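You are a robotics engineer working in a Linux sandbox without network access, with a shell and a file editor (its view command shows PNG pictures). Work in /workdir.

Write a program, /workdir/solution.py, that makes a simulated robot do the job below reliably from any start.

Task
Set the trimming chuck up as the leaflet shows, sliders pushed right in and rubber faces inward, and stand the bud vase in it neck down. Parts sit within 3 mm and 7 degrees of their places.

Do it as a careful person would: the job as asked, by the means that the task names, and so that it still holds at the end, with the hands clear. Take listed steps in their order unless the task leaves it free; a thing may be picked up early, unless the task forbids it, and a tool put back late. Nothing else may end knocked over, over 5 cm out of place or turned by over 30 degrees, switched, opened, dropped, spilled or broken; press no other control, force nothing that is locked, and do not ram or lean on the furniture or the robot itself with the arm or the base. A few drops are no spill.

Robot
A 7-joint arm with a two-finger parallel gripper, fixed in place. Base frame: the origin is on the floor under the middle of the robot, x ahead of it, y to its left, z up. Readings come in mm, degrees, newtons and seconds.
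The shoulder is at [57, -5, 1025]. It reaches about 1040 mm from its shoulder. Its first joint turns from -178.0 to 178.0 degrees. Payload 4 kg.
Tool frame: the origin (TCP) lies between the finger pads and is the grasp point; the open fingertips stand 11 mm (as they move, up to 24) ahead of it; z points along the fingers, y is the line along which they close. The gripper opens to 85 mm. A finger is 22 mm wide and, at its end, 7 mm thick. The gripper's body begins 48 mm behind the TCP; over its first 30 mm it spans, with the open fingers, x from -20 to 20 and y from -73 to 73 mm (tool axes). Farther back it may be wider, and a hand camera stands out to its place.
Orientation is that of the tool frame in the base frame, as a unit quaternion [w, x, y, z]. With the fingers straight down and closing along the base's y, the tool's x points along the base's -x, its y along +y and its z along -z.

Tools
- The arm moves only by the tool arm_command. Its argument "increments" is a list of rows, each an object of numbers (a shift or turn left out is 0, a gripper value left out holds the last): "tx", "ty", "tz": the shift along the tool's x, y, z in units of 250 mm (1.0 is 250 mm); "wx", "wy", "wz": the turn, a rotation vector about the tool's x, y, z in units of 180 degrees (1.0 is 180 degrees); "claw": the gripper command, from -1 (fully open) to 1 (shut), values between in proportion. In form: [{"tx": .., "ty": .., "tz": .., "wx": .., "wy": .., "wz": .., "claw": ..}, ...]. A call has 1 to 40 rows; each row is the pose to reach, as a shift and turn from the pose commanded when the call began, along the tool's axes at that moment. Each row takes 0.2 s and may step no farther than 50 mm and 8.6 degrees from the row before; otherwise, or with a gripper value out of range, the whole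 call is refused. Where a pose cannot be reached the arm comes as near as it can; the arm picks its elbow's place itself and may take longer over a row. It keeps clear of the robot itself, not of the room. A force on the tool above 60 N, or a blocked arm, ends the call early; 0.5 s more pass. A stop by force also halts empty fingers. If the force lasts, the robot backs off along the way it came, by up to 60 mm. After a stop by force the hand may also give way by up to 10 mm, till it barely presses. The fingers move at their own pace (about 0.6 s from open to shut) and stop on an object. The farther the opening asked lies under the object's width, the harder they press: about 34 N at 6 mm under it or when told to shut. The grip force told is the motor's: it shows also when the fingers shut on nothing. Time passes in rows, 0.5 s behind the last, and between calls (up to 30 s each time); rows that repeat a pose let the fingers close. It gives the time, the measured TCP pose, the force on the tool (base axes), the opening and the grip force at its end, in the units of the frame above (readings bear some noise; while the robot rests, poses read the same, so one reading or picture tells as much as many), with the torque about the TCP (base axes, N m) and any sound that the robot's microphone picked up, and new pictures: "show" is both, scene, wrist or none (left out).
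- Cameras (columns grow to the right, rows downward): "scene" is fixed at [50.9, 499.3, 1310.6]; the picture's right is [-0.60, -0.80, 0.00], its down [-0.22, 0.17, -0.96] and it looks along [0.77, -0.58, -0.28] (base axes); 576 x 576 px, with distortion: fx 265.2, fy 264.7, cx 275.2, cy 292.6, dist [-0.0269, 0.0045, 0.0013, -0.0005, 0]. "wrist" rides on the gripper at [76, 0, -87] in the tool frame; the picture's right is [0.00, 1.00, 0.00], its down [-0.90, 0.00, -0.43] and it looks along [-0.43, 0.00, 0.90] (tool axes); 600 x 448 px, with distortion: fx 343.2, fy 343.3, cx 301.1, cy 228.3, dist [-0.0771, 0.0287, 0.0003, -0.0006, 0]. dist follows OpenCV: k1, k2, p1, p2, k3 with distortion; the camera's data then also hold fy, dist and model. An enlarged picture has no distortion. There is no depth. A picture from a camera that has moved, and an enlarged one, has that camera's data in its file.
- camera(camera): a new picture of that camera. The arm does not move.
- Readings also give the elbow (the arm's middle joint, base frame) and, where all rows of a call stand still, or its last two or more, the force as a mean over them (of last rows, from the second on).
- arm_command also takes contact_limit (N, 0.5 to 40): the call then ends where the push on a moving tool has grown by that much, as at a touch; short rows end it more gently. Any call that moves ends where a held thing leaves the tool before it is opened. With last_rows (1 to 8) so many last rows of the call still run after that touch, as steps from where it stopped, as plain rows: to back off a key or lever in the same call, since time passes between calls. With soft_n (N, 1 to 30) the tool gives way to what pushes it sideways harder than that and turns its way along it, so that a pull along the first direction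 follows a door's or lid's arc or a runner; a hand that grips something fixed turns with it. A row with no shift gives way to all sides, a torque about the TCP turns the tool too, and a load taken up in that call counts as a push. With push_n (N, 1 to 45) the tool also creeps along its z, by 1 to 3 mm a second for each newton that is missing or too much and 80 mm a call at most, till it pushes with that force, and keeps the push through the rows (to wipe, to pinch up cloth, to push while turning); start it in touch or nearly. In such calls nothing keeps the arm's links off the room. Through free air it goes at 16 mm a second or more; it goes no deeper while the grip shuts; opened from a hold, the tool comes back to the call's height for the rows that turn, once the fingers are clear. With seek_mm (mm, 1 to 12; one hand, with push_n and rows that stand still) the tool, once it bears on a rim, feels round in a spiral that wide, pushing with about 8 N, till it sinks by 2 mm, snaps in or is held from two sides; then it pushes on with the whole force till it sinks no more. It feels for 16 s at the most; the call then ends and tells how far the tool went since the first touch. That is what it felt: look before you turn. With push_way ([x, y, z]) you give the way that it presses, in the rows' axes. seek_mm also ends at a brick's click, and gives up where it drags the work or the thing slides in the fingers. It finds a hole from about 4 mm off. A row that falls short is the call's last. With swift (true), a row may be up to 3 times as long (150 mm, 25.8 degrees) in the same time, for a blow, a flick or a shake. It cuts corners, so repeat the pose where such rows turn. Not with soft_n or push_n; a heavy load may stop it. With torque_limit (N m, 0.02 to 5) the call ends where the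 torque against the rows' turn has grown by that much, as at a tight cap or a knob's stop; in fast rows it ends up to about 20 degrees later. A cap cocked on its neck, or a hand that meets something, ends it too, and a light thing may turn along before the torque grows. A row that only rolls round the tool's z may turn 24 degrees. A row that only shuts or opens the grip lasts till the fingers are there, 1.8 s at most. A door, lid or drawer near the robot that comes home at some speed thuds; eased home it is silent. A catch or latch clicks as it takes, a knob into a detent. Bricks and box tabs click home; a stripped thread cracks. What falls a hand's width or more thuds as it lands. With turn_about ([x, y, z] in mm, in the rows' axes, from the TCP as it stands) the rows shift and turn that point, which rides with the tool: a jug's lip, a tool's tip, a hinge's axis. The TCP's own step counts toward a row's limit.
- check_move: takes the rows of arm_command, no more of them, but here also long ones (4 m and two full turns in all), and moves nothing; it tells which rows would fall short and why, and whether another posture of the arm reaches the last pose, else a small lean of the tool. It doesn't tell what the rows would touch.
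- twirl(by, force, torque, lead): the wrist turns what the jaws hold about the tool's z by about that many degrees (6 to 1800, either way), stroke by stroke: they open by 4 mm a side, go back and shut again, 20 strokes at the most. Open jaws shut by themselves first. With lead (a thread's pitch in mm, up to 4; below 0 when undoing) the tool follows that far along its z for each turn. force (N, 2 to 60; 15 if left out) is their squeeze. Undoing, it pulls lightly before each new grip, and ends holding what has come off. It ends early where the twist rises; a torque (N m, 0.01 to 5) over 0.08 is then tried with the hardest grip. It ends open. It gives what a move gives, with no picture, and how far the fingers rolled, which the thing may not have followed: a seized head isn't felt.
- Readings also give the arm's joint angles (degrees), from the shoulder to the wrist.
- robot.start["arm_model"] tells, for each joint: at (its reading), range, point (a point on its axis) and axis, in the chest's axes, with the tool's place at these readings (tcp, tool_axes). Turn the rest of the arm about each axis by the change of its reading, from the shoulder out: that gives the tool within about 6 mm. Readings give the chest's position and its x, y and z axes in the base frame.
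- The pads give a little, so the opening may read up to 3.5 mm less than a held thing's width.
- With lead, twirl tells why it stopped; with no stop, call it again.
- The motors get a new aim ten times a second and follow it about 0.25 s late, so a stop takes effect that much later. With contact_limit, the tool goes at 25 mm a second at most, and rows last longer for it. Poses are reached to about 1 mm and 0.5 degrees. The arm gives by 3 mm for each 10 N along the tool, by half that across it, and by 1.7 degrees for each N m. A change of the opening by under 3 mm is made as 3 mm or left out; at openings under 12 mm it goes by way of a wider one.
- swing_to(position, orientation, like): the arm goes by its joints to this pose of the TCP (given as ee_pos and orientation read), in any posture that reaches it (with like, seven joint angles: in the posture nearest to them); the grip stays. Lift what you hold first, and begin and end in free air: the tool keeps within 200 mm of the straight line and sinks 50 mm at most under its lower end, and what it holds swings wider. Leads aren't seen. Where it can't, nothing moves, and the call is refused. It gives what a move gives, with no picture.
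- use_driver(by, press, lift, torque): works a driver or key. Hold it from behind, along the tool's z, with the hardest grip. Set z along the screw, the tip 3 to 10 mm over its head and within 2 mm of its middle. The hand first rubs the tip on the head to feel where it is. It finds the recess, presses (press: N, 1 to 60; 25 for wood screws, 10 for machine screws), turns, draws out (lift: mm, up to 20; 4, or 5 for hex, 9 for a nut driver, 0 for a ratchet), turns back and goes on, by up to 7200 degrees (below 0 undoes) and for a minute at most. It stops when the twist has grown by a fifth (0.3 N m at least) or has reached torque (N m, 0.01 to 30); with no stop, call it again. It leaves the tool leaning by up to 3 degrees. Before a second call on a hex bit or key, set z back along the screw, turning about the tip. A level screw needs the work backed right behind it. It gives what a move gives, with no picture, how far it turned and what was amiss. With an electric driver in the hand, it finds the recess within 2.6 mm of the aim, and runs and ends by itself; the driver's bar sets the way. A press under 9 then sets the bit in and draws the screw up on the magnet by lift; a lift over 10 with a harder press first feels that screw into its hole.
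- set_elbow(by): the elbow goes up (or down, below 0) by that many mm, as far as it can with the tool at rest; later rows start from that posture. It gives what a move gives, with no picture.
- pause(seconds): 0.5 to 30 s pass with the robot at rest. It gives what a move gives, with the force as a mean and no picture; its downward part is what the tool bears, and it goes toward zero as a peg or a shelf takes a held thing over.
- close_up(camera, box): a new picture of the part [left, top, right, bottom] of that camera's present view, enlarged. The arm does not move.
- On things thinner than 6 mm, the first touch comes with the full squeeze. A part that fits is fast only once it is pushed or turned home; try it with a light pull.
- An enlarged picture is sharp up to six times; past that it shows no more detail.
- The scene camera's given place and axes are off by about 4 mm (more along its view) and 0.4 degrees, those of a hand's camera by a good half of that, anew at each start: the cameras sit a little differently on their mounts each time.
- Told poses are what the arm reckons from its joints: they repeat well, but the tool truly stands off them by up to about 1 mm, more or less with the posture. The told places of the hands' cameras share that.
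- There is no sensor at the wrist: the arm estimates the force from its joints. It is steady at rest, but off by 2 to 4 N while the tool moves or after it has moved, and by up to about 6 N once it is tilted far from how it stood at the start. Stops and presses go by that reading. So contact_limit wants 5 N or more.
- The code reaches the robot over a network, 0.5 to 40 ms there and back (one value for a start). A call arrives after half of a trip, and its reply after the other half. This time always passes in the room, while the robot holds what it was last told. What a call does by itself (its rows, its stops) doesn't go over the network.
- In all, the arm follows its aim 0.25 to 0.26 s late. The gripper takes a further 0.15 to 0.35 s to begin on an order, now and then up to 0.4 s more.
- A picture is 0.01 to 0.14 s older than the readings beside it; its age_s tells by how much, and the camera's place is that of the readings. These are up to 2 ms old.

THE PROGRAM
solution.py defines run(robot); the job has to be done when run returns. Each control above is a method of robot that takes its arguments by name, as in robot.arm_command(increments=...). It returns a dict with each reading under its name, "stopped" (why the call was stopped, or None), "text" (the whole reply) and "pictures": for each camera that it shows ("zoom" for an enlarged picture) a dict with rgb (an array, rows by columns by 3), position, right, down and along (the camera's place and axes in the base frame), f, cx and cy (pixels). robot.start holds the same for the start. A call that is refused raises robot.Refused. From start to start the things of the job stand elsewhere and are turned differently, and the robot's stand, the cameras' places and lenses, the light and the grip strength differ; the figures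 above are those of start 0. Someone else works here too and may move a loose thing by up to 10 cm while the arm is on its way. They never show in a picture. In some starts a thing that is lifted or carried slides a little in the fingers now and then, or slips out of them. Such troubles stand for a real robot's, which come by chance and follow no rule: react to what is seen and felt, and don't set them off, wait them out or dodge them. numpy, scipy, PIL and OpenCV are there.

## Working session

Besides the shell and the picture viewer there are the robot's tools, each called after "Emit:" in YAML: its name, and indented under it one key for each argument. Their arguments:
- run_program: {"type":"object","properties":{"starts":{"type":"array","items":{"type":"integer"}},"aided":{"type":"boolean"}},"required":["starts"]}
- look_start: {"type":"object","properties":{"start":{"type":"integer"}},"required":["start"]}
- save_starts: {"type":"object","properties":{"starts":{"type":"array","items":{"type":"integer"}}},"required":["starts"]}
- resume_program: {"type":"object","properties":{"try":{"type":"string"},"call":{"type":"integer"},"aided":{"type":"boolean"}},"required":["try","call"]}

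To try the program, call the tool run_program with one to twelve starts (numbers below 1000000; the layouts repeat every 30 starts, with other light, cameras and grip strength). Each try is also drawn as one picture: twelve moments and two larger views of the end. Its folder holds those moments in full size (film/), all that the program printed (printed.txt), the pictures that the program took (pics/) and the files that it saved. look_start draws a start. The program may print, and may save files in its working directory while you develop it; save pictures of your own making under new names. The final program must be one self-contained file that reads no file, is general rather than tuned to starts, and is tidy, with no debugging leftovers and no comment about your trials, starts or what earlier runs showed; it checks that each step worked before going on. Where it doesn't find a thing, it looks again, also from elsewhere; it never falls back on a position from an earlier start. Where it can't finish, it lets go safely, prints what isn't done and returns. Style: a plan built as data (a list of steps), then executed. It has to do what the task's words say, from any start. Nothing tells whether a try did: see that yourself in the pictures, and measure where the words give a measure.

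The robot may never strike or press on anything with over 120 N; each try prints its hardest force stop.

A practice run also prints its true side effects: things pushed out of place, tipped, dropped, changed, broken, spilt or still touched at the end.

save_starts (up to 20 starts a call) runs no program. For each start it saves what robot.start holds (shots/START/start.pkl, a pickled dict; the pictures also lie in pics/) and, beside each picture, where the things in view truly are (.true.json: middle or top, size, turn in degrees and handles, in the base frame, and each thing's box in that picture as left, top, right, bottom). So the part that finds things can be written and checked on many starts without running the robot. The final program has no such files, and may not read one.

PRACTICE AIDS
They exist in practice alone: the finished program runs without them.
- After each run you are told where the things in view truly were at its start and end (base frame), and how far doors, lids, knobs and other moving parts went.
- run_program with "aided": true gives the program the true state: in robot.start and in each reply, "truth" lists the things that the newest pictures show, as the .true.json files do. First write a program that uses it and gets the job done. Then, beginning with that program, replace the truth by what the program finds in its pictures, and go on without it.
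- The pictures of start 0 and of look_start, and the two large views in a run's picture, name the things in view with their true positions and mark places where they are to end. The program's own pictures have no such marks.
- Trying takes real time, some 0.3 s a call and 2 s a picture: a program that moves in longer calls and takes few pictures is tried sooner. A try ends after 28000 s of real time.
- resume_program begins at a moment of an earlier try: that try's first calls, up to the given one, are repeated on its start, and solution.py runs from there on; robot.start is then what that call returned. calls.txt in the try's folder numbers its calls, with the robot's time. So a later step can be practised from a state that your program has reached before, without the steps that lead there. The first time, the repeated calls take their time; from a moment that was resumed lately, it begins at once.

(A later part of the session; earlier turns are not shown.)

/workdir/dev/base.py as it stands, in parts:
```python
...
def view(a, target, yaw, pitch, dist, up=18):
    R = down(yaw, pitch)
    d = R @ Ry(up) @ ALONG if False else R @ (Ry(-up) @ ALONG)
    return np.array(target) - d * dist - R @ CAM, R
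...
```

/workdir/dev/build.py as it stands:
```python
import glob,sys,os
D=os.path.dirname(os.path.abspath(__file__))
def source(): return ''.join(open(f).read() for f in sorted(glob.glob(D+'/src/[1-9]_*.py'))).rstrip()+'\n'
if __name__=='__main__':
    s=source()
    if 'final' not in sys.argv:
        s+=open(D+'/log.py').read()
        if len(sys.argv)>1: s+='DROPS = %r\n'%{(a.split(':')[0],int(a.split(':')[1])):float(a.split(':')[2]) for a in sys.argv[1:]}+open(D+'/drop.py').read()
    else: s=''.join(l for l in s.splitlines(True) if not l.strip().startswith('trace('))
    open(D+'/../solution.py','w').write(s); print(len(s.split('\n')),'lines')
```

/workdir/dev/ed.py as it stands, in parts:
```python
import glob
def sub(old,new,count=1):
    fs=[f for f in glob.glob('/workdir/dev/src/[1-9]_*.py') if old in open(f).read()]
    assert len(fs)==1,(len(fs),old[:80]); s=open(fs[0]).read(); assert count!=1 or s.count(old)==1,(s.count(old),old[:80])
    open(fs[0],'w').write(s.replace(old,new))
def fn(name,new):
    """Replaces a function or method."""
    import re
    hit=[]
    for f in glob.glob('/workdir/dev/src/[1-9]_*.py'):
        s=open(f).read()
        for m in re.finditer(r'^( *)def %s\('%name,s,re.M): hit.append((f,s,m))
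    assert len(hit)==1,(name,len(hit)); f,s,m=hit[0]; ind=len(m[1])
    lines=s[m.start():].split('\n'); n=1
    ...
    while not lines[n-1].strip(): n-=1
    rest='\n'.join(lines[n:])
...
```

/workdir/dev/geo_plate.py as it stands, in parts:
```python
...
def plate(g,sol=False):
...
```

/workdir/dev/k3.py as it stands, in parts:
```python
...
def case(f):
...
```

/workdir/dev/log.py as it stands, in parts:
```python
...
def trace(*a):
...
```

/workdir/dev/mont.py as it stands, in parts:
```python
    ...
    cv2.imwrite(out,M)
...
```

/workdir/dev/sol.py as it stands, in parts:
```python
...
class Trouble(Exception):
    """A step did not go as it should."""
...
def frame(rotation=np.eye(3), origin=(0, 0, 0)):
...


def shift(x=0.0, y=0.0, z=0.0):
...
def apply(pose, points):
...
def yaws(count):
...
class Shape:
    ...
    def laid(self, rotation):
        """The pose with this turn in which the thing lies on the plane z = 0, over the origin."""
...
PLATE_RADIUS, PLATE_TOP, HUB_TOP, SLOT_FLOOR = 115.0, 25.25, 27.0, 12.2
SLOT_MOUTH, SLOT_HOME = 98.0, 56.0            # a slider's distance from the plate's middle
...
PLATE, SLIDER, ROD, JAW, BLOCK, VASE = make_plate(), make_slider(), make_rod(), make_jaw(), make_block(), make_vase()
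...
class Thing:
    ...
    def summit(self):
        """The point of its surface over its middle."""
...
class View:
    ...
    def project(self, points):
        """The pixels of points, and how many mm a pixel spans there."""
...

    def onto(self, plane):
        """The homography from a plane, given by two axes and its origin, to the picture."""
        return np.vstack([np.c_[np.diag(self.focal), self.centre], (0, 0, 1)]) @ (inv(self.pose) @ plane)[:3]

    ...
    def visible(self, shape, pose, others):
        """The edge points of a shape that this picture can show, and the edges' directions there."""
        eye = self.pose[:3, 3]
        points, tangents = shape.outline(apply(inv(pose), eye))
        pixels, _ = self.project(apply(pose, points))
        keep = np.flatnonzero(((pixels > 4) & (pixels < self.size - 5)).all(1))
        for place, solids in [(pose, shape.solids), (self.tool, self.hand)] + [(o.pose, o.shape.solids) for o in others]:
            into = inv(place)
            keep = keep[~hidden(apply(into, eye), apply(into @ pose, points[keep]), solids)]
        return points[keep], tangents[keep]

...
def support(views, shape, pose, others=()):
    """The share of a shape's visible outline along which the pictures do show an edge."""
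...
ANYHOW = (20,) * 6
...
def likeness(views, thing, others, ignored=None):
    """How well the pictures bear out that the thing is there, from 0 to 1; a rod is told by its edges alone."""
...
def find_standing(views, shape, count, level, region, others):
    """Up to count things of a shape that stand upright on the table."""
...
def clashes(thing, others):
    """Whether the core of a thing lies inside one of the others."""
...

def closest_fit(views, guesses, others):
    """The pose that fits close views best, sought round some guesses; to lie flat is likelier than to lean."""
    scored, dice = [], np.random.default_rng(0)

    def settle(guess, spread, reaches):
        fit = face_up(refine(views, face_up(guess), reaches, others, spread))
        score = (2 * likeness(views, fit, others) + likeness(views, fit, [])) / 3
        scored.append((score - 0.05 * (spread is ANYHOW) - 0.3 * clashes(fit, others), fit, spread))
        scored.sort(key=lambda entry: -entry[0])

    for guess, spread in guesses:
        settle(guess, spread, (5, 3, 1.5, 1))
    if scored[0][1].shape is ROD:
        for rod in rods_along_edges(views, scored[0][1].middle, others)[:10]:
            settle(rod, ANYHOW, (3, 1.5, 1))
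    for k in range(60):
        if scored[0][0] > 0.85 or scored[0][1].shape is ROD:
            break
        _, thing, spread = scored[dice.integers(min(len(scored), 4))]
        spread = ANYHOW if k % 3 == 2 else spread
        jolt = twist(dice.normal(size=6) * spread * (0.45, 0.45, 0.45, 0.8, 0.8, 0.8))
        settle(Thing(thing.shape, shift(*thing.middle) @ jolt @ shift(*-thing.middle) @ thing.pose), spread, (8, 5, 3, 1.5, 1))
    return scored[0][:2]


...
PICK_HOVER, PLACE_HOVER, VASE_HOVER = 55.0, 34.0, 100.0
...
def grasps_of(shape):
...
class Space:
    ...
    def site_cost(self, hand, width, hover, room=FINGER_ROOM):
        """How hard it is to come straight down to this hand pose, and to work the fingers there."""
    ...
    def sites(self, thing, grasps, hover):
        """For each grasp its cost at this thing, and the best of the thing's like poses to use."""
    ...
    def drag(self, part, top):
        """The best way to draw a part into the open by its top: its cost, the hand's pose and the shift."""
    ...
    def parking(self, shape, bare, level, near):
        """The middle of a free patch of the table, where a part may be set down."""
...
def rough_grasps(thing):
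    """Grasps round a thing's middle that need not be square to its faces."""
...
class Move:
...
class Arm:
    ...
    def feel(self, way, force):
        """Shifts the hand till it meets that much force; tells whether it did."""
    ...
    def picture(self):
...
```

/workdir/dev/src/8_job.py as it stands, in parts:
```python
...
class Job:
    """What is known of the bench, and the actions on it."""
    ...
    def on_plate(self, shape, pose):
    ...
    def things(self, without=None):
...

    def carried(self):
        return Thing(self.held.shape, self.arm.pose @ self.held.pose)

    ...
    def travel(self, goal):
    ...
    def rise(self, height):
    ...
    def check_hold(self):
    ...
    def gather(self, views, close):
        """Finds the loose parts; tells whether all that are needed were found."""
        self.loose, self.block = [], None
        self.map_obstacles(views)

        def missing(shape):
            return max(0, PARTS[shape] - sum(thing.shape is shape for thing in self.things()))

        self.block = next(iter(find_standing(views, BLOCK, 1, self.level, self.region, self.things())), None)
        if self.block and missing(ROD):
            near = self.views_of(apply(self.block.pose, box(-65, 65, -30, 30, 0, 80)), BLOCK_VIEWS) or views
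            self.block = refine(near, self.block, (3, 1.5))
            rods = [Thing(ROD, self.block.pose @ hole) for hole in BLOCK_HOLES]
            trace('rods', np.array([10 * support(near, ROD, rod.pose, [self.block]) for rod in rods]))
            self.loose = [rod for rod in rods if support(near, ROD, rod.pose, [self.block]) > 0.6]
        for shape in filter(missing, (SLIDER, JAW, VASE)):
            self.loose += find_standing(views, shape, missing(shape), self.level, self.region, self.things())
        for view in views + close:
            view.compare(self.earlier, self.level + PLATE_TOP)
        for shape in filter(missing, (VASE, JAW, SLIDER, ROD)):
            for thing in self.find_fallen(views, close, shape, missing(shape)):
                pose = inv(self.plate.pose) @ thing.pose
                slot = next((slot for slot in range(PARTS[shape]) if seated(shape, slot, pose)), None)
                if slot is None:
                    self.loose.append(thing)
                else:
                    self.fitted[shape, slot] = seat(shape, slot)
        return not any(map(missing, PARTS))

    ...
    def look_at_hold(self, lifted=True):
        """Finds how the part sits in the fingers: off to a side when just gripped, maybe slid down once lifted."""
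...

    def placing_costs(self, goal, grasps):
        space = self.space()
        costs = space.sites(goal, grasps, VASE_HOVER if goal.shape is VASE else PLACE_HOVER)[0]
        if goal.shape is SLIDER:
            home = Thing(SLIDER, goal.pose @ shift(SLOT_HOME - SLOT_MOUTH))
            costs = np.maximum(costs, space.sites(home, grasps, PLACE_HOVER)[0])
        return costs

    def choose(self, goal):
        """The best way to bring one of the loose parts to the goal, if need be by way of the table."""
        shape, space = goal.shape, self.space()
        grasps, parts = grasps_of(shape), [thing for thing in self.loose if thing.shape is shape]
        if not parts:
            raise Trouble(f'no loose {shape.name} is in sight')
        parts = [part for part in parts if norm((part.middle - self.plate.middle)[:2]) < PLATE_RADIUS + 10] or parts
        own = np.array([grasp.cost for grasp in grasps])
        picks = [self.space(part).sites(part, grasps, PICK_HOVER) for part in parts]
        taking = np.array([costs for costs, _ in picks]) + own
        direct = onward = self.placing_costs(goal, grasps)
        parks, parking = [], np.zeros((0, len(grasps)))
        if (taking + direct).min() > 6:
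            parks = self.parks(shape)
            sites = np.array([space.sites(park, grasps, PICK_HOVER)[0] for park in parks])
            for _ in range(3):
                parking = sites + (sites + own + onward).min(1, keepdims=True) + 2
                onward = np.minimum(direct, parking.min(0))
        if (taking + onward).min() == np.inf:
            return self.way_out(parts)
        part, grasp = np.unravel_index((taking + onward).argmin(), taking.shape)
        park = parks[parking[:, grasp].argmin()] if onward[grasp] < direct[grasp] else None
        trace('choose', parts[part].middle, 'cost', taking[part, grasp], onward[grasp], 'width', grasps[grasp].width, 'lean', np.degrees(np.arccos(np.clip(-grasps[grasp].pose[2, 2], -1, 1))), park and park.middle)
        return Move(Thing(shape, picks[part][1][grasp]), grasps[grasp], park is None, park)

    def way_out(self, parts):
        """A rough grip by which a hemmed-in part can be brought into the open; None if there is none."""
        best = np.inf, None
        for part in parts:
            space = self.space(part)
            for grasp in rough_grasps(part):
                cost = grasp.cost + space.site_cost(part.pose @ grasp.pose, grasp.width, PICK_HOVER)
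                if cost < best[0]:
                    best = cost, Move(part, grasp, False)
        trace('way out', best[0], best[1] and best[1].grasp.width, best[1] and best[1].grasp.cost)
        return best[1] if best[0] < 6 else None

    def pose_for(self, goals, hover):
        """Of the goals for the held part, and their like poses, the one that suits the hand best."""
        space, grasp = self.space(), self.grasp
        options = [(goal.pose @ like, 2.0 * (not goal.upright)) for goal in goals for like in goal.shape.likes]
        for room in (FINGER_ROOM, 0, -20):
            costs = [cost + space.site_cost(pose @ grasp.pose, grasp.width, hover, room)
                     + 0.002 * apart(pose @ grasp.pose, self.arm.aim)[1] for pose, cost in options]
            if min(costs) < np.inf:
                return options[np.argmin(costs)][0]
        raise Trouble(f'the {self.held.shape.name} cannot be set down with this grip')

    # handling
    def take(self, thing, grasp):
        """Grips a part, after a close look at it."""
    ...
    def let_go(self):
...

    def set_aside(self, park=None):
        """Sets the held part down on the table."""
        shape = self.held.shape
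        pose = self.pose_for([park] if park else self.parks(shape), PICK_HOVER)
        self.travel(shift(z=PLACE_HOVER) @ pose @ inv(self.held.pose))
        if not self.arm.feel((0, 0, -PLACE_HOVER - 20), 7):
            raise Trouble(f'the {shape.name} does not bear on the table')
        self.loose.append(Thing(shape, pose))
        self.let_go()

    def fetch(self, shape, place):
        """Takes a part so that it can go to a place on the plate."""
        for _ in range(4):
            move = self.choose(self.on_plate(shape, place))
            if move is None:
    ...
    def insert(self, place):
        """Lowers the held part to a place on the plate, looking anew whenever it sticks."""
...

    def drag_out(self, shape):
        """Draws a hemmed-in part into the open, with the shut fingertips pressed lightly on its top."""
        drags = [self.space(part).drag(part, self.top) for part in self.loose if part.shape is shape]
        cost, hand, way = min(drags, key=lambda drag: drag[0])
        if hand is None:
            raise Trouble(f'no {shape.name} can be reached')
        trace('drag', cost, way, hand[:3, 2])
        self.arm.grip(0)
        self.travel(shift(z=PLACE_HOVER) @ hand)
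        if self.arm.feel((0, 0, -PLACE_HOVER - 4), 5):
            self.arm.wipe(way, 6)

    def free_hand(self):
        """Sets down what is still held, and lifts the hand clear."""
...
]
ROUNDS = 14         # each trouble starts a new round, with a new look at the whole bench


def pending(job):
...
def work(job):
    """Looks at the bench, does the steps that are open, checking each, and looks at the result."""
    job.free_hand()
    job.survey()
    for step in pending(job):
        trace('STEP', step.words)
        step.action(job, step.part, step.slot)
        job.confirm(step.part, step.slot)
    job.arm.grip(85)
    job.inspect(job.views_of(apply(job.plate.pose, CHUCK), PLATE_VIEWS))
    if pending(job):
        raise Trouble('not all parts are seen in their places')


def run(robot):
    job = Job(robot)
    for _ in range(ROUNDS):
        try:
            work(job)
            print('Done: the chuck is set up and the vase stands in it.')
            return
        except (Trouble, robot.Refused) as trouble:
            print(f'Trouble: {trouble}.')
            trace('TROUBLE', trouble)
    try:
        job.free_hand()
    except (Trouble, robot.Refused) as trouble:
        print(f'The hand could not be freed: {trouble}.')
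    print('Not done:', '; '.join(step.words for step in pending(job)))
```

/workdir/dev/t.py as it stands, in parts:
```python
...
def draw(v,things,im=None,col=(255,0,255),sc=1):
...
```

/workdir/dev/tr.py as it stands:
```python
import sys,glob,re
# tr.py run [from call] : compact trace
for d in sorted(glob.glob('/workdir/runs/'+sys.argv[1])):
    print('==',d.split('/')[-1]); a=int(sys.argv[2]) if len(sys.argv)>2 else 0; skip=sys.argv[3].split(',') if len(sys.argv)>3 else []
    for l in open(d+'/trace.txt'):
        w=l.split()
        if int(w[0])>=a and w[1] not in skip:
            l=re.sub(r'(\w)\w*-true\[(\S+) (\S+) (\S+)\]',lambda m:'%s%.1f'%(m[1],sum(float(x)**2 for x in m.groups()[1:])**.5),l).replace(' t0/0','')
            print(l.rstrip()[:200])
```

View /workdir/pics/a.png

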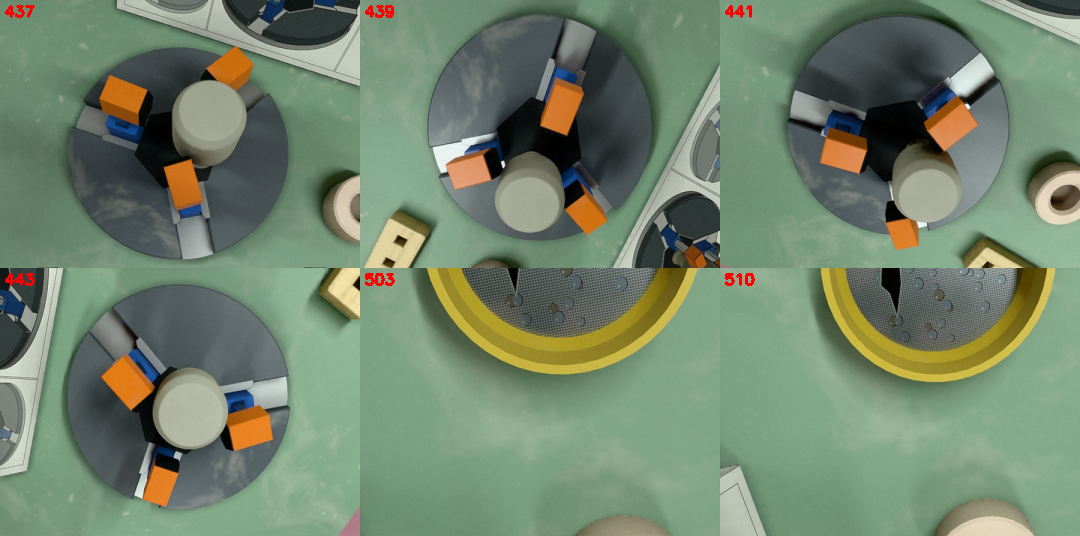

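```bash
cd /workdir/dev; cat > /tmp/e1.py <<'EOF'
import sys; sys.path.insert(0,'/workdir/dev')
from ed import *
sub('''            self.loose += find_standing(views, shape, missing(shape), self.level, self.region, self.things())
''','''            standing = find_standing(views, shape, missing(shape), self.level, self.region, self.things())
            self.loose += [thing for thing in standing if not self.doubtful(thing)]
''')
sub('''    def carried(self):''','''    def strays(self):
        """The loose parts that lie on the plate or lean on it, the highest first."""
        strays = [thing for thing in self.loose if norm((thing.middle - self.plate.middle)[:2]) < PLATE_RADIUS + 10]
        return sorted(strays, key=lambda thing: -thing.summit[2])

    def doubtful(self, thing):
        """Whether a grip has failed where this part is seen."""
        return any(norm((thing.middle - pose[:3, 3])[:2]) < 30 for pose in self.failed)

    def carried(self):''')
fn('parks','''
    def parks(self, space, shape, rests):
        """The poses in which a part may be set down on a free patch of the table."""
        spot = space.parking(shape, self.bare, self.level, self.plate.middle)
        return [Thing(shape, spot @ yaw @ rest) for rest in rests for yaw in yaws(12)]
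''')
fn('placing_costs','''
    def placing_costs(self, space, goal, grasps):
        costs = space.sites(goal, grasps, VASE_HOVER if goal.shape is VASE else PLACE_HOVER)[0]
        if goal.shape is SLIDER:
            home = Thing(SLIDER, goal.pose @ shift(SLOT_HOME - SLOT_MOUTH))
            costs = np.maximum(costs, space.sites(home, grasps, PLACE_HOVER)[0])
        return costs
''')
sub('''    def choose(self, goal):
        """The best way to bring one of the loose parts to the goal, if need be by way of the table."""
        shape, space = goal.shape, self.space()
        grasps, parts = grasps_of(shape), [thing for thing in self.loose if thing.shape is shape]
        if not parts:
            raise Trouble(f'no loose {shape.name} is in sight')
        parts = [part for part in parts if norm((part.middle - self.plate.middle)[:2]) < PLATE_RADIUS + 10] or parts
''','''    def choose(self, parts, goal):
        """The best way to bring one of these parts to the goal, if need be by way of the table."""
        shape, grasps, space = goal.shape, grasps_of(goal.shape), self.space(parts[0] if len(parts) == 1 else None)
''')
sub('''self.placing_costs(goal, grasps)''','''self.placing_costs(space, goal, grasps)''')
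sub('''            parks = self.parks(shape)
''','''            parks = self.parks(space, shape, shape.rests)
''')
sub('''        if (taking + onward).min() == np.inf:
            return self.way_out(parts)
        part, grasp = np.unravel_index((taking + onward).argmin(), taking.shape)
        park = parks[parking[:, grasp].argmin()] if onward[grasp] < direct[grasp] else None
''','''        if (taking + onward).min() == np.inf:
            return self.way_out(parts)
        part, grasp = np.unravel_index((taking + onward).argmin(), taking.shape)
        park = parks[parking[:, grasp].argmin()] if onward[grasp] < direct[grasp] else None
''')
fn('way_out','''
    def way_out(self, parts):
        """Any grip by which a hemmed-in part can be brought into the open; None if there is none."""
        best = np.inf, None
        for part in parts:
            space = self.space(part)
            options = [*product([part.pose], rough_grasps(part)),
                       *product([part.pose @ like for like in part.shape.likes], grasps_of(part.shape))]
            for pose, grasp in options:
                cost = grasp.cost + space.site_cost(pose @ grasp.pose, grasp.width, PICK_HOVER)
                if cost < best[0]:
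                    best = cost, Move(Thing(part.shape, pose), grasp, False)
        trace('way out', best[0], best[1] and best[1].grasp.width, best[1] and best[1].grasp.cost)
        return best[1] if best[0] < 7 else None
''')
sub('''        """Of the goals for the held part, and their like poses, the one that suits the hand best."""''',
'''        """Of the goals for the held part, and their like poses, the one that suits the hand best; None if none does."""''')
sub('''                return options[np.argmin(costs)][0]
        raise Trouble(f'the {self.held.shape.name} cannot be set down with this grip')
''','''                return options[np.argmin(costs)][0]
        return None
''')
sub('''; None if none does."""
        space, grasp''','''."""
        space, grasp''')
sub('''                return options[np.argmin(costs)][0]
        return None
''','''                return options[np.argmin(costs)][0]
        raise Trouble(f'the {self.held.shape.name} cannot be set down with this grip')
''')
fn('set_aside','''
    def set_aside(self, park=None):
        """Sets the held part down on the table: so that it lies still if the grip allows, else as it is turned."""
        shape, space = self.held.shape, self.space()
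        try:
            pose = self.pose_for([park] if park else self.parks(space, shape, shape.rests), PICK_HOVER)
        except Trouble:
            pose = self.pose_for(self.parks(space, shape, [shape.laid(frame(self.carried().pose[:3, :3]))]), PICK_HOVER)
        self.travel(shift(z=PLACE_HOVER) @ pose @ inv(self.held.pose))
        if not self.arm.feel((0, 0, -PLACE_HOVER - 20), 7):
            raise Trouble(f'the {shape.name} does not bear on the table')
        self.loose.append(Thing(shape, pose))
        self.let_go()
''')
fn('fetch','''
    def lift(self, parts, move):
        """Takes up a part as chosen; where no grip was found, draws one of the parts into the open instead."""
        if move is None:
            self.drag_out(parts)
            raise Trouble(f'a {parts[0].shape.name} was hemmed in and had to be drawn out')
        self.take(move.thing, move.grasp)
        if move.direct:
            self.look_at_hold(lifted=False)
        self.rise(PICK_HOVER)
        self.check_hold()

    def fetch(self, shape, place):
        """Takes a part so that it can go to a place on the plate; one that has strayed onto the plate goes first."""
        parts = [part for part in self.strays() if part.shape is shape][:1] or [part for part in self.loose if part.shape is shape]
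        if not parts:
            raise Trouble(f'no loose {shape.name} is in sight')
        for _ in range(5):
            move = self.choose(parts, self.on_plate(shape, place))
            self.lift(parts, move)
            if move.direct:
                return
            self.set_aside(move.park)
            parts = self.loose[-1:]
        raise Trouble(f'no good grip on the {shape.name} was found')

    def clear_plate(self, needed):
        """Takes away what has strayed onto the plate and is not the part needed next."""
        strays = self.strays()[:1]
        if strays and strays[0].shape is not needed:
            self.lift(strays, self.way_out(strays))
            self.set_aside()
            raise Trouble(f'a {strays[0].shape.name} was in the way on the plate')
''')
sub('''    def drag_out(self, shape):
        """Draws a hemmed-in part into the open, with the shut fingertips pressed lightly on its top."""
        drags = [self.space(part).drag(part, self.top) for part in self.loose if part.shape is shape]
        cost, hand, way = min(drags, key=lambda drag: drag[0])
        if hand is None:
            raise Trouble(f'no {shape.name} can be reached')
''','''    def drag_out(self, parts):
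        """Draws one of some hemmed-in parts into the open, with the shut fingertips pressed lightly on its top."""
        cost, hand, way = min((self.space(part).drag(part, self.top) for part in parts), key=lambda drag: drag[0])
        if hand is None:
            raise Trouble(f'the {parts[0].shape.name} cannot be reached')
''')
sub('''        trace('STEP', step.words)
''','''        trace('STEP', step.words)
        job.clear_plate(step.part)
''')
sub('''        score = (2 * likeness(views, fit, others) + likeness(views, fit, [])) / 3
''','''        score = (2 * likeness(views, fit, others) + likeness(views, fit, [])) / 3
        score *= np.mean([view.shows(apply(fit.pose, fit.shape.corners)) for view in views]) ** 0.5
''')
sub('''    def onto(self, plane):''','''    def shows(self, points):
        """Which of the points lie within the picture."""
        pixels, _ = self.project(points)
        return ((pixels > 4) & (pixels < self.size - 5)).all(1)

    def onto(self, plane):''')
sub('''        pixels, _ = self.project(apply(pose, points))
        keep = np.flatnonzero(((pixels > 4) & (pixels < self.size - 5)).all(1))
''','''        keep = np.flatnonzero(self.shows(apply(pose, points)))
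''')
sub('''ROUNDS = 14         # each trouble starts a new round, with a new look at the whole bench
''','''ROUNDS = 30         # each trouble starts a new round, with a new look at the whole bench
REPEATS = 6         # so many like troubles in a row end the job
''')
fn('run','''
def run(robot):
    job, troubles = Job(robot), []
    while len(troubles) < ROUNDS and troubles[-REPEATS:] != (troubles[-1:] or ['']) * REPEATS:
        try:
            work(job)
            print('Done: the chuck is set up and the vase stands in it.')
            return
        except (Trouble, robot.Refused) as trouble:
            print(f'Trouble: {trouble}.')
            trace('TROUBLE', trouble)
            troubles.append(str(trouble))
    try:
        job.free_hand()
    except (Trouble, robot.Refused) as trouble:
        print(f'The hand could not be freed: {trouble}.')
    print('Not done:', '; '.join(step.words for step in pending(job)))
''')
EOF
python3 /tmp/e1.py; grep -n "def run" -A3 src/8_job.py; export OMP_NUM_THREADS=1 OPENBLAS_NUM_THREADS=1; python3 k2.py '029*' '030*'; ls /tmp/cases | wc -l
```

```text
576:def run(robot):
577-    job, troubles = Job(robot), []
578-    while len(troubles) < ROUNDS and troubles[-REPEATS:] != (troubles[-1:] or ['']) * REPEATS:
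579-        try:
95
```

```bash
cd /workdir/dev; export OMP_NUM_THREADS=1 OPENBLAS_NUM_THREADS=1; time timeout 570 python3 k3.py '*_03'
```

```text
good 25 [0.58 0.87 0.87 0.88 0.88 0.88 0.88 0.88 0.88 0.89 0.89 0.89 0.89 0.89 0.89 0.91 0.91 0.91 0.92 0.93 0.93 0.93 0.93 0.95 0.96] time 5.1
errs [0.2 0.7 0.8 0.9 1.  1.  1.  1.  1.1 1.1 1.2 1.3 1.4 1.4 2.  2.  2.  2.1 2.1 2.2 2.3 2.5 2.6 2.6 2.7] tilt [ 0.  0.  0.  0.  0.  0.  0.  0.  0.  0.  0.  0.  0.  0.  0.  0.  0.  0.  0.  0.  1.  1.  1.  2. 88.]
known 0
false [0.06 0.08 0.1  0.11 0.16 0.22 0.22 0.24 0.25 0.25 0.25 0.26 0.35 0.36 0.38 0.38 0.39 0.39 0.4  0.41 0.42 0.42 0.46 0.46 0.48 0.48 0.49 0.5  0.51 0.52 0.53 0.54 0.57 0.63 0.71 0.74 0.75 0.78]
rod_030_7_0499_12 0.74 err 329.7 t11/6 guess 288
rod_030_7_0506_13 0.78 err 331.5 t20/6 guess 283
rod_030_7_0839_16 0.71 err 331.0 t11/6 guess 295
rod_030_7_0918_17 0.75 err 330.4 t21/6 guess 295
slider_030_7_0474_8 0.57 err 9.2 t177/2 guess 6
slider_030_7_0480_9 0.55 err 13.4 t180/2 guess 10
slider_030_7_0486_10 0.59 err 11.3 t90/2 guess 8
slider_030_7_0493_11 0.58 err 2.7 t90/2 guess 3
vase_027_0_0314_4 0.83 err 3.9 t90/90 guess 27
vase_027_0_0321_6 0.63 err 177.6 t90/90 guess 178
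real	2m51.047s
user	5m31.845s
sys	0m0.471s
```

```bash
cd /workdir/dev; export OMP_NUM_THREADS=1 OPENBLAS_NUM_THREADS=1; cat > k4.py <<'EOF'
from k3 import *
rows=[]
for a in sys.argv[1:]:
    V,G,O,T=case(glob.glob('/tmp/cases/'+a+'*')[0]); s,th=sol.closest_fit(V,G,O); print(s,th.middle,th.pose[:3,2],[round(support([v],th.shape,th.pose,O),2) for v in V],[len(v.visible(th.shape,th.pose,O)[0]) for v in V])
    rows.append(np.hstack([cv2.resize(draw(v,[th]),(360,269)) for v in V]+[np.zeros((269,360,3),np.uint8)]*(3-len(V))))
cv2.imwrite('/workdir/pics/a.png',np.vstack(rows))
EOF
python3 k4.py rod_030_7_0506_13
```

```text
0.7760886073112487 [ 619.82 -138.37  733.39] [-0.08  0.33  0.94] [0.74, 0.9, 0.84] [194, 194, 195]Traceback (most recent call last):
  File "/workdir/dev/k4.py", line 5, in <module>
    rows.append(np.hstack([cv2.resize(draw(v,[th]),(360,269)) for v in V]+[np.zeros((269,360,3),np.uint8)]*(3-len(V))))
                                      ~~~~^^^^^^^^
  File "/workdir/dev/t.py", line 44, in draw
    u=(u+.5)*sc-.5; cv2.circle(im,(int(round(u[0])),int(round(u[1]))),0 if sc==1 and not v.zoom else 1,col,-1)
                                                                                         ^^^^^^
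AttributeError: 'View' object has no attribute 'zoom'
```

View /workdir/pics/a.png

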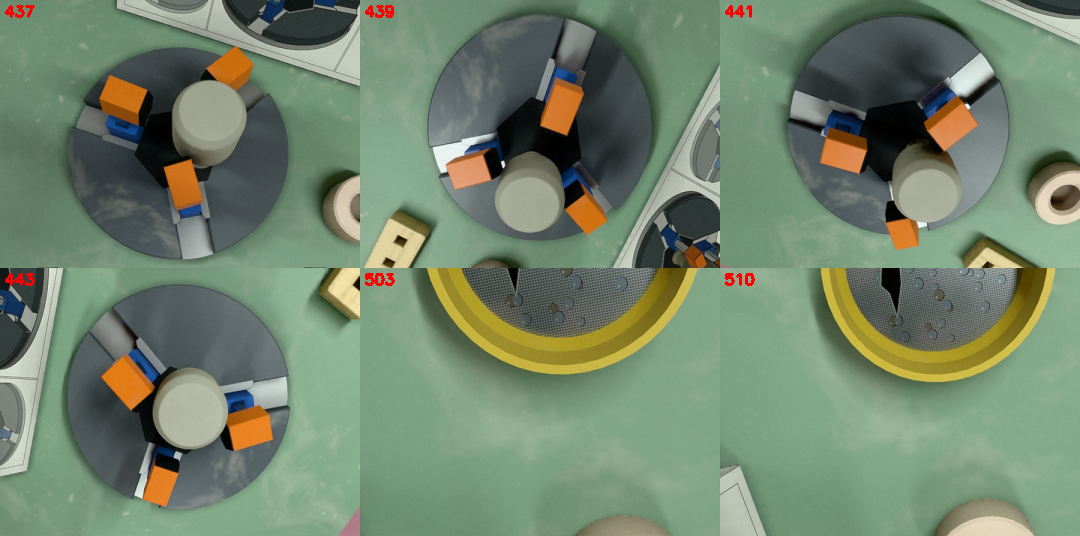

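```bash
cd /workdir/dev; export OMP_NUM_THREADS=1 OPENBLAS_NUM_THREADS=1; sed -i 's/not v.zoom else 1/not getattr(v,"zoom",1) else 1/' t.py; cat > /tmp/e1.py <<'EOF'
import sys; sys.path.insert(0,'/workdir/dev')
from ed import *
sub('''        score = (2 * likeness(views, fit, others) + likeness(views, fit, [])) / 3
        score *= np.mean([view.shows(apply(fit.pose, fit.shape.corners)) for view in views]) ** 0.5
        scored.append((score - 0.05 * (spread is ANYHOW) - 0.3 * clashes(fit, others), fit, spread))
''','''        scored.append((belief(views, fit, others) - 0.05 * (spread is ANYHOW), fit, spread))
''')
sub('''def closest_fit(''','''def belief(views, thing, others):
    """The likeness, less where the thing is out of sight, clashes with others, or lies on a pattern full of edges."""
    seen = np.mean([view.shows(apply(thing.pose, thing.shape.corners)) for view in views])
    pattern = max(0.0, support(views, thing.shape, thing.pose @ shift(2.5, 2.5, 2.5), others) - 0.4)
    return ((2 * likeness(views, thing, others) + likeness(views, thing, [])) / 3 * seen ** 0.5
            - pattern - 0.3 * clashes(thing, others))


def closest_fit(''')
EOF
python3 /tmp/e1.py; time timeout 570 python3 k3.py 'rod'
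```

```text
good 22 [0.64 0.68 0.71 0.75 0.76 0.8  0.82 0.82 0.83 0.85 0.85 0.85 0.85 0.88 0.88 0.9  0.91 0.91 0.92 0.92 0.93 0.95] time 2.4
errs [0.6 0.6 0.7 0.7 0.8 1.  1.  1.1 1.1 1.1 1.2 1.3 1.3 1.3 1.3 1.6 1.7 1.8 1.9 2.1 2.1 3.1] tilt [0. 0. 0. 0. 0. 0. 0. 0. 0. 0. 0. 0. 0. 0. 0. 0. 0. 0. 0. 0. 0. 1.]
known 0
false [0.44 0.46 0.47 0.47 0.51]
rod_027_0_0148_1 0.64 err 1.0 t90/90 guess 3
rod_027_0_0148_2 0.68 err 1.0 t90/90 guess 5
rod_027_5_0143_1 0.55 err 31.1 t12/0 guess 28
rod_027_5_0143_4 0.55 err 31.1 t12/0 guess 28
real	0m36.108s
user	1m9.954s
sys	0m0.223s
```

```bash
cd /workdir/dev; export OMP_NUM_THREADS=1 OPENBLAS_NUM_THREADS=1; sed -i 's/shift(2.5, 2.5, 2.5), others) - 0.4)/shift(2.5, 2.5, 2.5), others) - 0.5)/' src/4_finders.py; timeout 570 python3 k3.py 'rod' | grep -v errs; python3 build.py; sed -n 421,425p ../runs/030_start7/calls.txt
```

```text
good 22 [0.71 0.74 0.75 0.76 0.78 0.82 0.82 0.82 0.85 0.85 0.85 0.85 0.88 0.88 0.89 0.9  0.91 0.91 0.92 0.92 0.93 0.95] time 2.5
known 0
false [0.44 0.51 0.55 0.56 0.57]
rod_027_5_0143_1 0.55 err 31.1 t12/0 guess 28
rod_027_5_0143_4 0.55 err 31.1 t12/0 guess 28
1812 lines
421 644.8 s arm_command
422 645.5 s arm_command
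423 646.9 s arm_command
424 650.0 s arm_command
425 650.0 s camera
```

Emit:
resume_program:
  try: "030_start7"
  call: 423
  aided: true

```text
start 7: the program ran to its end; ended at 1179 s after 206 calls; force stops 0; side effects: none; picture: runs/031_start7/film.png
truly, at the start (base frame, mm): chuck plate middle [586.0, 211.0, 753.0], turned -178.0 degrees; chuck slider middle [366.0, 378.0, 758.0], turned 96.0 degrees; square rod middle [478.0, 43.0, 781.0], turned -101.0 degrees; chuck jaw middle [417.0, 444.0, 754.0], turned 145.0 degrees; chuck slider middle [587.0, 455.0, 758.0], turned 104.0 degrees; square rod middle [471.0, 8.0, 781.0], turned -101.0 degrees; chuck jaw middle [488.0, 410.0, 754.0], turned 111.0 degrees; chuck slider middle [572.0, 381.0, 758.0], turned -22.0 degrees; square rod middle [465.0, -27.0, 781.0], turned -101.0 degrees; chuck jaw middle [634.0, 398.0, 754.0], turned 11.0 degrees; upturned bud vase middle [597.0, 12.0, 799.0], turned -118.0 degrees
truly, at the end (base frame, mm): chuck plate middle [586.0, 211.0, 753.0], turned -178.0 degrees; chuck slider middle [538.0, 181.0, 770.0], turned -147.0 degrees; square rod middle [539.0, 182.0, 803.0], turned -147.0 degrees; chuck jaw middle [628.0, 190.0, 836.0], turned -28.0 degrees; chuck slider middle [583.0, 268.0, 770.0], turned 92.0 degrees; square rod middle [583.0, 268.0, 803.0], turned -88.0 degrees; chuck jaw middle [584.0, 259.0, 836.0], turned 92.0 degrees; chuck slider middle [636.0, 186.0, 770.0], turned -28.0 degrees; chuck jaw middle [546.0, 187.0, 836.0], turned -142.0 degrees; upturned bud vase middle [586.0, 212.0, 820.0], turned -65.0 degrees; leaflet middle [828.0, 139.0, 873.0], turned -88.0 degrees; bisque collar middle [597.0, 12.0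, 755.0], turned -118.0 degrees; rod block middle [471.0, 8.0, 752.0], turned -101.0 degrees
Trouble: a vase was in the way on the plate.
Done: the chuck is set up and the vase stands in it.
```

```bash
cd /workdir/dev; python3 tr.py 031_start7 0 inspect,plate,fallen,survey | head -60
```

```text
== 031_start7
 27 rods [4.6 3.8 4.7]
 33 closer 3 0.93 v2.3 t0/1
 39 closer 3 0.87 j2.8 t2/2
 45 closer 3 0.86 j2.5 t2/2
 51 closer 3 0.86 j3.5 t5/6
 59 closer 3 0.58 s13.6 t0/2
 65 closer 3 0.55 s13.7 t0/2
 71 closer 3 0.60 s11.6 t90/2
 78 closer 3 0.60 s11.6 t90/2
 97 rods [4.3 4.6 4.9]
104 closer 3 0.95 v2.4 t0/1
110 closer 3 0.87 j3.1 t2/2
116 closer 3 0.86 j3.9 t5/6
123 closer 3 0.58 s13.6 t0/2
130 closer 3 0.60 s1.2 t3/2
138 closer 3 0.59 s13.6 t0/2
144 closer 3 0.59 s11.6 t90/2
144 STEP push slider 1 right in
144 way out 0.00 56 0.00
148 look 0.87 v2.2 t0/1
151 gripped 55.60 [0.0 0.4 0.1]
156 TROUBLE a vase was in the way on the plate
179 STEP stand the vase neck down between the jaws
179 choose [441.4 392.3 794.1] cost 0.35 0.00 width 56 lean 0.00 None
183 look 0.92 v1.4
186 gripped 55.60 [0.2 -0.2 -0.2]
187 ref 0.81 [0.5 0.4 0.0] 0.04 v2.0
191 hold 0.77 [-0.2 -0.2 0.1] 0.04 v2.3
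193 lowered True [0.7 0.7 0.1]
196 confirm 0 0.89 [-0.4 0.3 -0.1] [0.1 -0.2 0.0] v2.1
```

```bash
cd /workdir/dev; python3 ev.py 019 027_start0 027_start12 029 030_start14 030_start21 031; cat ../truth.txt | head -30
```

```text
019_start16 204 s0.5/0 s0.5/0 s1.0/0 r0.5/1 r0.5/1 r1.0/1 j1.6/5 j1.2/5 j1.4/4 v0.0/0 | troubles 0
019_start17 218 s1.1/0 s1.1/0 s1.4/0 r1.1/1 r1.1/1 r1.0/1 j1.2/5 j1.9/5 j1.0/3 v2.2/0 | troubles 0
019_start18 278 s0.9/0 s1.5/0 s0.9/0 r0.9/2 r1.5/1 r0.9/0 j1.4/5 j2.6/5 j1.2/3 v1.0/0 | troubles 2
019_start19 204 s0.9/0 s0.7/0 s1.1/0 r0.9/1 r0.6/2 r1.1/1 j1.8/5 j1.5/5 j1.1/3 v2.0/0 | troubles 0
019_start20 423 s1.6/0 s0.7/0 s2.3/0 r0.9/1 r1.4/0 r2.3/2 j0.6/5 j1.6/4 j2.6/6 v0.0/0 | troubles 10
019_start21 215 s0.6/0 s0.9/0 s1.4/0 r0.6/1 r0.6/2 r1.4/0 j1.8/4 j1.5/5 j1.2/4 v1.0/0 | troubles 0
019_start22 204 s1.2/0 s0.6/0 s1.0/0 r0.5/1 r1.1/2 r1.0/0 j1.3/5 j2.8/5 j1.5/3 v1.4/0 | troubles 0
019_start23 216 s1.1/0 s1.1/0 s0.2/0 r1.1/1 r1.1/1 r0.2/1 j1.6/5 j1.6/5 j1.0/4 v0.0/0 | troubles 0
019_start24 258 s0.4/0 s0.9/0 s1.4/0 r0.4/2 r0.9/1 r1.3/0 j1.8/5 j1.5/4 j1.6/4 v1.0/0 | troubles 1
019_start25 204 s1.3/0 s0.3/0 s0.2/0 r1.3/1 r1.5/1 r0.2/0 j0.3/5 j1.2/5 j0.3/4 v1.0/0 | troubles 0
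019_start26 204 s0.6/0 s0.6/0 s1.1/0 r0.6/0 r0.6/1 r1.1/0 j0.6/4 j0.9/5 j1.3/4 v0.0/0 | troubles 0
019_start27 230 s1.3/0 s0.3/0 s0.2/0 r0.3/1 r0.3/1 r0.2/0 j1.0/5 j1.2/4 j0.9/4 v0.0/0 | troubles 1
027_start0 508 s1.1/0 s1.1/0 s1.0/0 r1.1/1 r1.1/1 r1.4/1 j1.1/2 j0.6/5 j2.2/5 v2.2/0 | troubles 4
027_start12 406 s0.5/0 s1.2/0 s0.2/0 r1.0/1 r1.2/1 r0.2/0 j1.8/4 j0.4/5 j0.5/3 v1.4/0 | troubles 4
029_start19 70 s0.6/0 s0.7/0 s1.0/0 r1.5/1 r0.7/0 r1.0/179 j1.8/4 j0.6/4 j1.2/4 v1.0/0 | troubles 0
030_start14 812 s1.3/0 s0.3/0 s1.4/0 r1.3/1 r0.3/0 r1.0/2 j0.3/5 j0.4/4 j1.3/5 v1.0/0 | troubles 12
030_start21 685 s1.6/0 s0.9/0 s0.2/0 r0.6/2 r0.9/1 r1.1/0 j1.5/6 j1.5/5 j0.4/4 v1.0/0 | troubles 12
031_start7 206 s0.6/0 s1.4/0 s1.5/0 r0.9/2 r1.4/1 r1.5/1 j1.6/2y6 j1.6/4 j0.4/5 v1.0/0 | troubles 1
== 0 [353.3, -257.9, 1038.4] [0.0, 0.0, 1.0, -0.001] [-32.6, 12.0, 11.1, 94.5, -2.3, 73.7, -136.0] [-0.1, -0.3, 1024.7] [  50.9  499.3 1310.6] [ 0.7658 -0.5807 -0.2763]
    chuck jaw [571.0, 279.0, 754.0] [38.0, 22.0, 28.0] 166.0 0 [740.0, 768.0]
    chuck jaw [727.0, 342.0, 754.0] [38.0, 22.0, 28.0] 91.0 0 [740.0, 768.0]
    chuck jaw [556.0, 94.0, 754.0] [38.0, 22.0, 28.0] -78.0 0 [740.0, 768.0]
    chuck plate [720.0, 105.0, 753.0] [230.0, 230.0, 27.0] -90.0 0 [740.0, 767.0]
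    chuck slider [649.0, 336.0, 758.0] [32.0, 30.0, 36.0] 144.0 0 [740.0, 776.0]
    chuck slider [627.0, 279.0, 758.0] [32.0, 30.0, 36.0] -1.0 0 [740.0, 776.0]
    chuck slider [800.0, 269.0, 758.0] [32.0, 30.0, 36.0] 52.0 0 [740.0, 776.0]
    rod block [585.0, -134.0, 752.0] [115.0, 46.0, 24.0] -80.0 0 [740.0, 764.0]
    square rod [578.0, -98.0, 781.0] [10.0, 10.0, 70.0] -80.0 0 [746.0, 816.0]
    square rod [585.0, -134.0, 781.0] [10.0, 10.0, 70.0] -80.0 0 [746.0, 816.0]
    square rod [591.0, -169.0, 781.0] [10.0, 10.0, 70.0] -80.0 0 [746.0, 816.0]
    upturned bud vase [731.0, -120.0, 793.0] [56.0, 56.0, 106.0] -54.0 0 [740.0, 846.0]
== 1 [511.8, 19.2, 1003.1] [0.0, 0.0, 1.0, 0.0] [-32.4, 32.3, -57.0, 86.2, 27.5, 76.4, 153.0] [-0.2, 0.2, 1024.8] [  50.8 -499.4 1310.3] [ 0.6916  0.4369 -0.5752]
    bisque collar [595.0, -140.0, 755.0] [68.0, 68.0, 30.0] -90.0 0 [740.0, 770.0]
    chuck jaw [421.0, 285.0, 754.0] [38.0, 22.0, 28.0] -131.0 0 [740.0, 768.0]
    chuck jaw [547.0, 267.0, 754.0] [38.0, 22.0, 28.0] 105.0 0 [740.0, 768.0]
    chuck jaw [720.0, 322.0, 754.0] [38.0, 22.0, 28.0] -56.0 0 [740.0, 768.0]
    chuck plate [534.0, 78.0, 753.0] [230.0, 230.0, 27.0] -87.0 0 [740.0, 767.0]
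    chuck slider [489.0, 317.0, 758.0] [32.0, 30.0, 36.0] -157.0 0 [740.0, 776.0]
    chuck slider [620.0, 257.0, 758.0] [32.0, 30.0, 36.0] -144.0 0 [740.0, 776.0]
    chuck slider [680.0, 236.0, 758.0] [32.0, 30.0, 36.0] 175.0 0 [740.0, 776.0]
    leaflet [825.0, 55.0, 873.0] [420.0, 193.0, 265.0] -90.0 0 [740.0, 1005.0]
    rod block [476.0, -181.0, 752.0] [115.0, 46.0, 24.0] -118.0 0 [740.0, 764.0]
    square rod [493.0, -149.0, 781.0] [10.0, 10.0, 70.0] -118.0 0 [746.0, 816.0]
    square rod [476.0, -181.0, 781.0] [10.0, 10.0, 70.0] -118.0 0 [746.0, 816.0]
    square rod [459.0, -212.0, 781.0] [10.0, 10.0, 70.0] -118.0 0 [746.0, 816.0]
    torn screen [600.0, -320.0, 760.0] [115.0, 115.0, 40.0] -90.0 0 [740.0, 780.0]
    upturned bud vase [675.0, -153.0, 793.0] [56.0, 56.0, 106.0] 56.0 0 [740.0, 846.0]
== 2 [472.6, 199.0, 1030.9] [0.0, -0.001, 1.0, 0.0] [-0.4, 26.6, -40.8, 81.7, 17.4, 78.1, 139.1] [-0.0, -0.3, 1024.7] [  50.8  649.2 1310.4] [ 0.5861 -0.6379 -0.4996]
```

```bash
cd /workdir; python3 dev/build.py slider:2:0.55 rod:2:0.6 jaw:2:0.55 vase:1:0.6
```

```text
1838 lines
```

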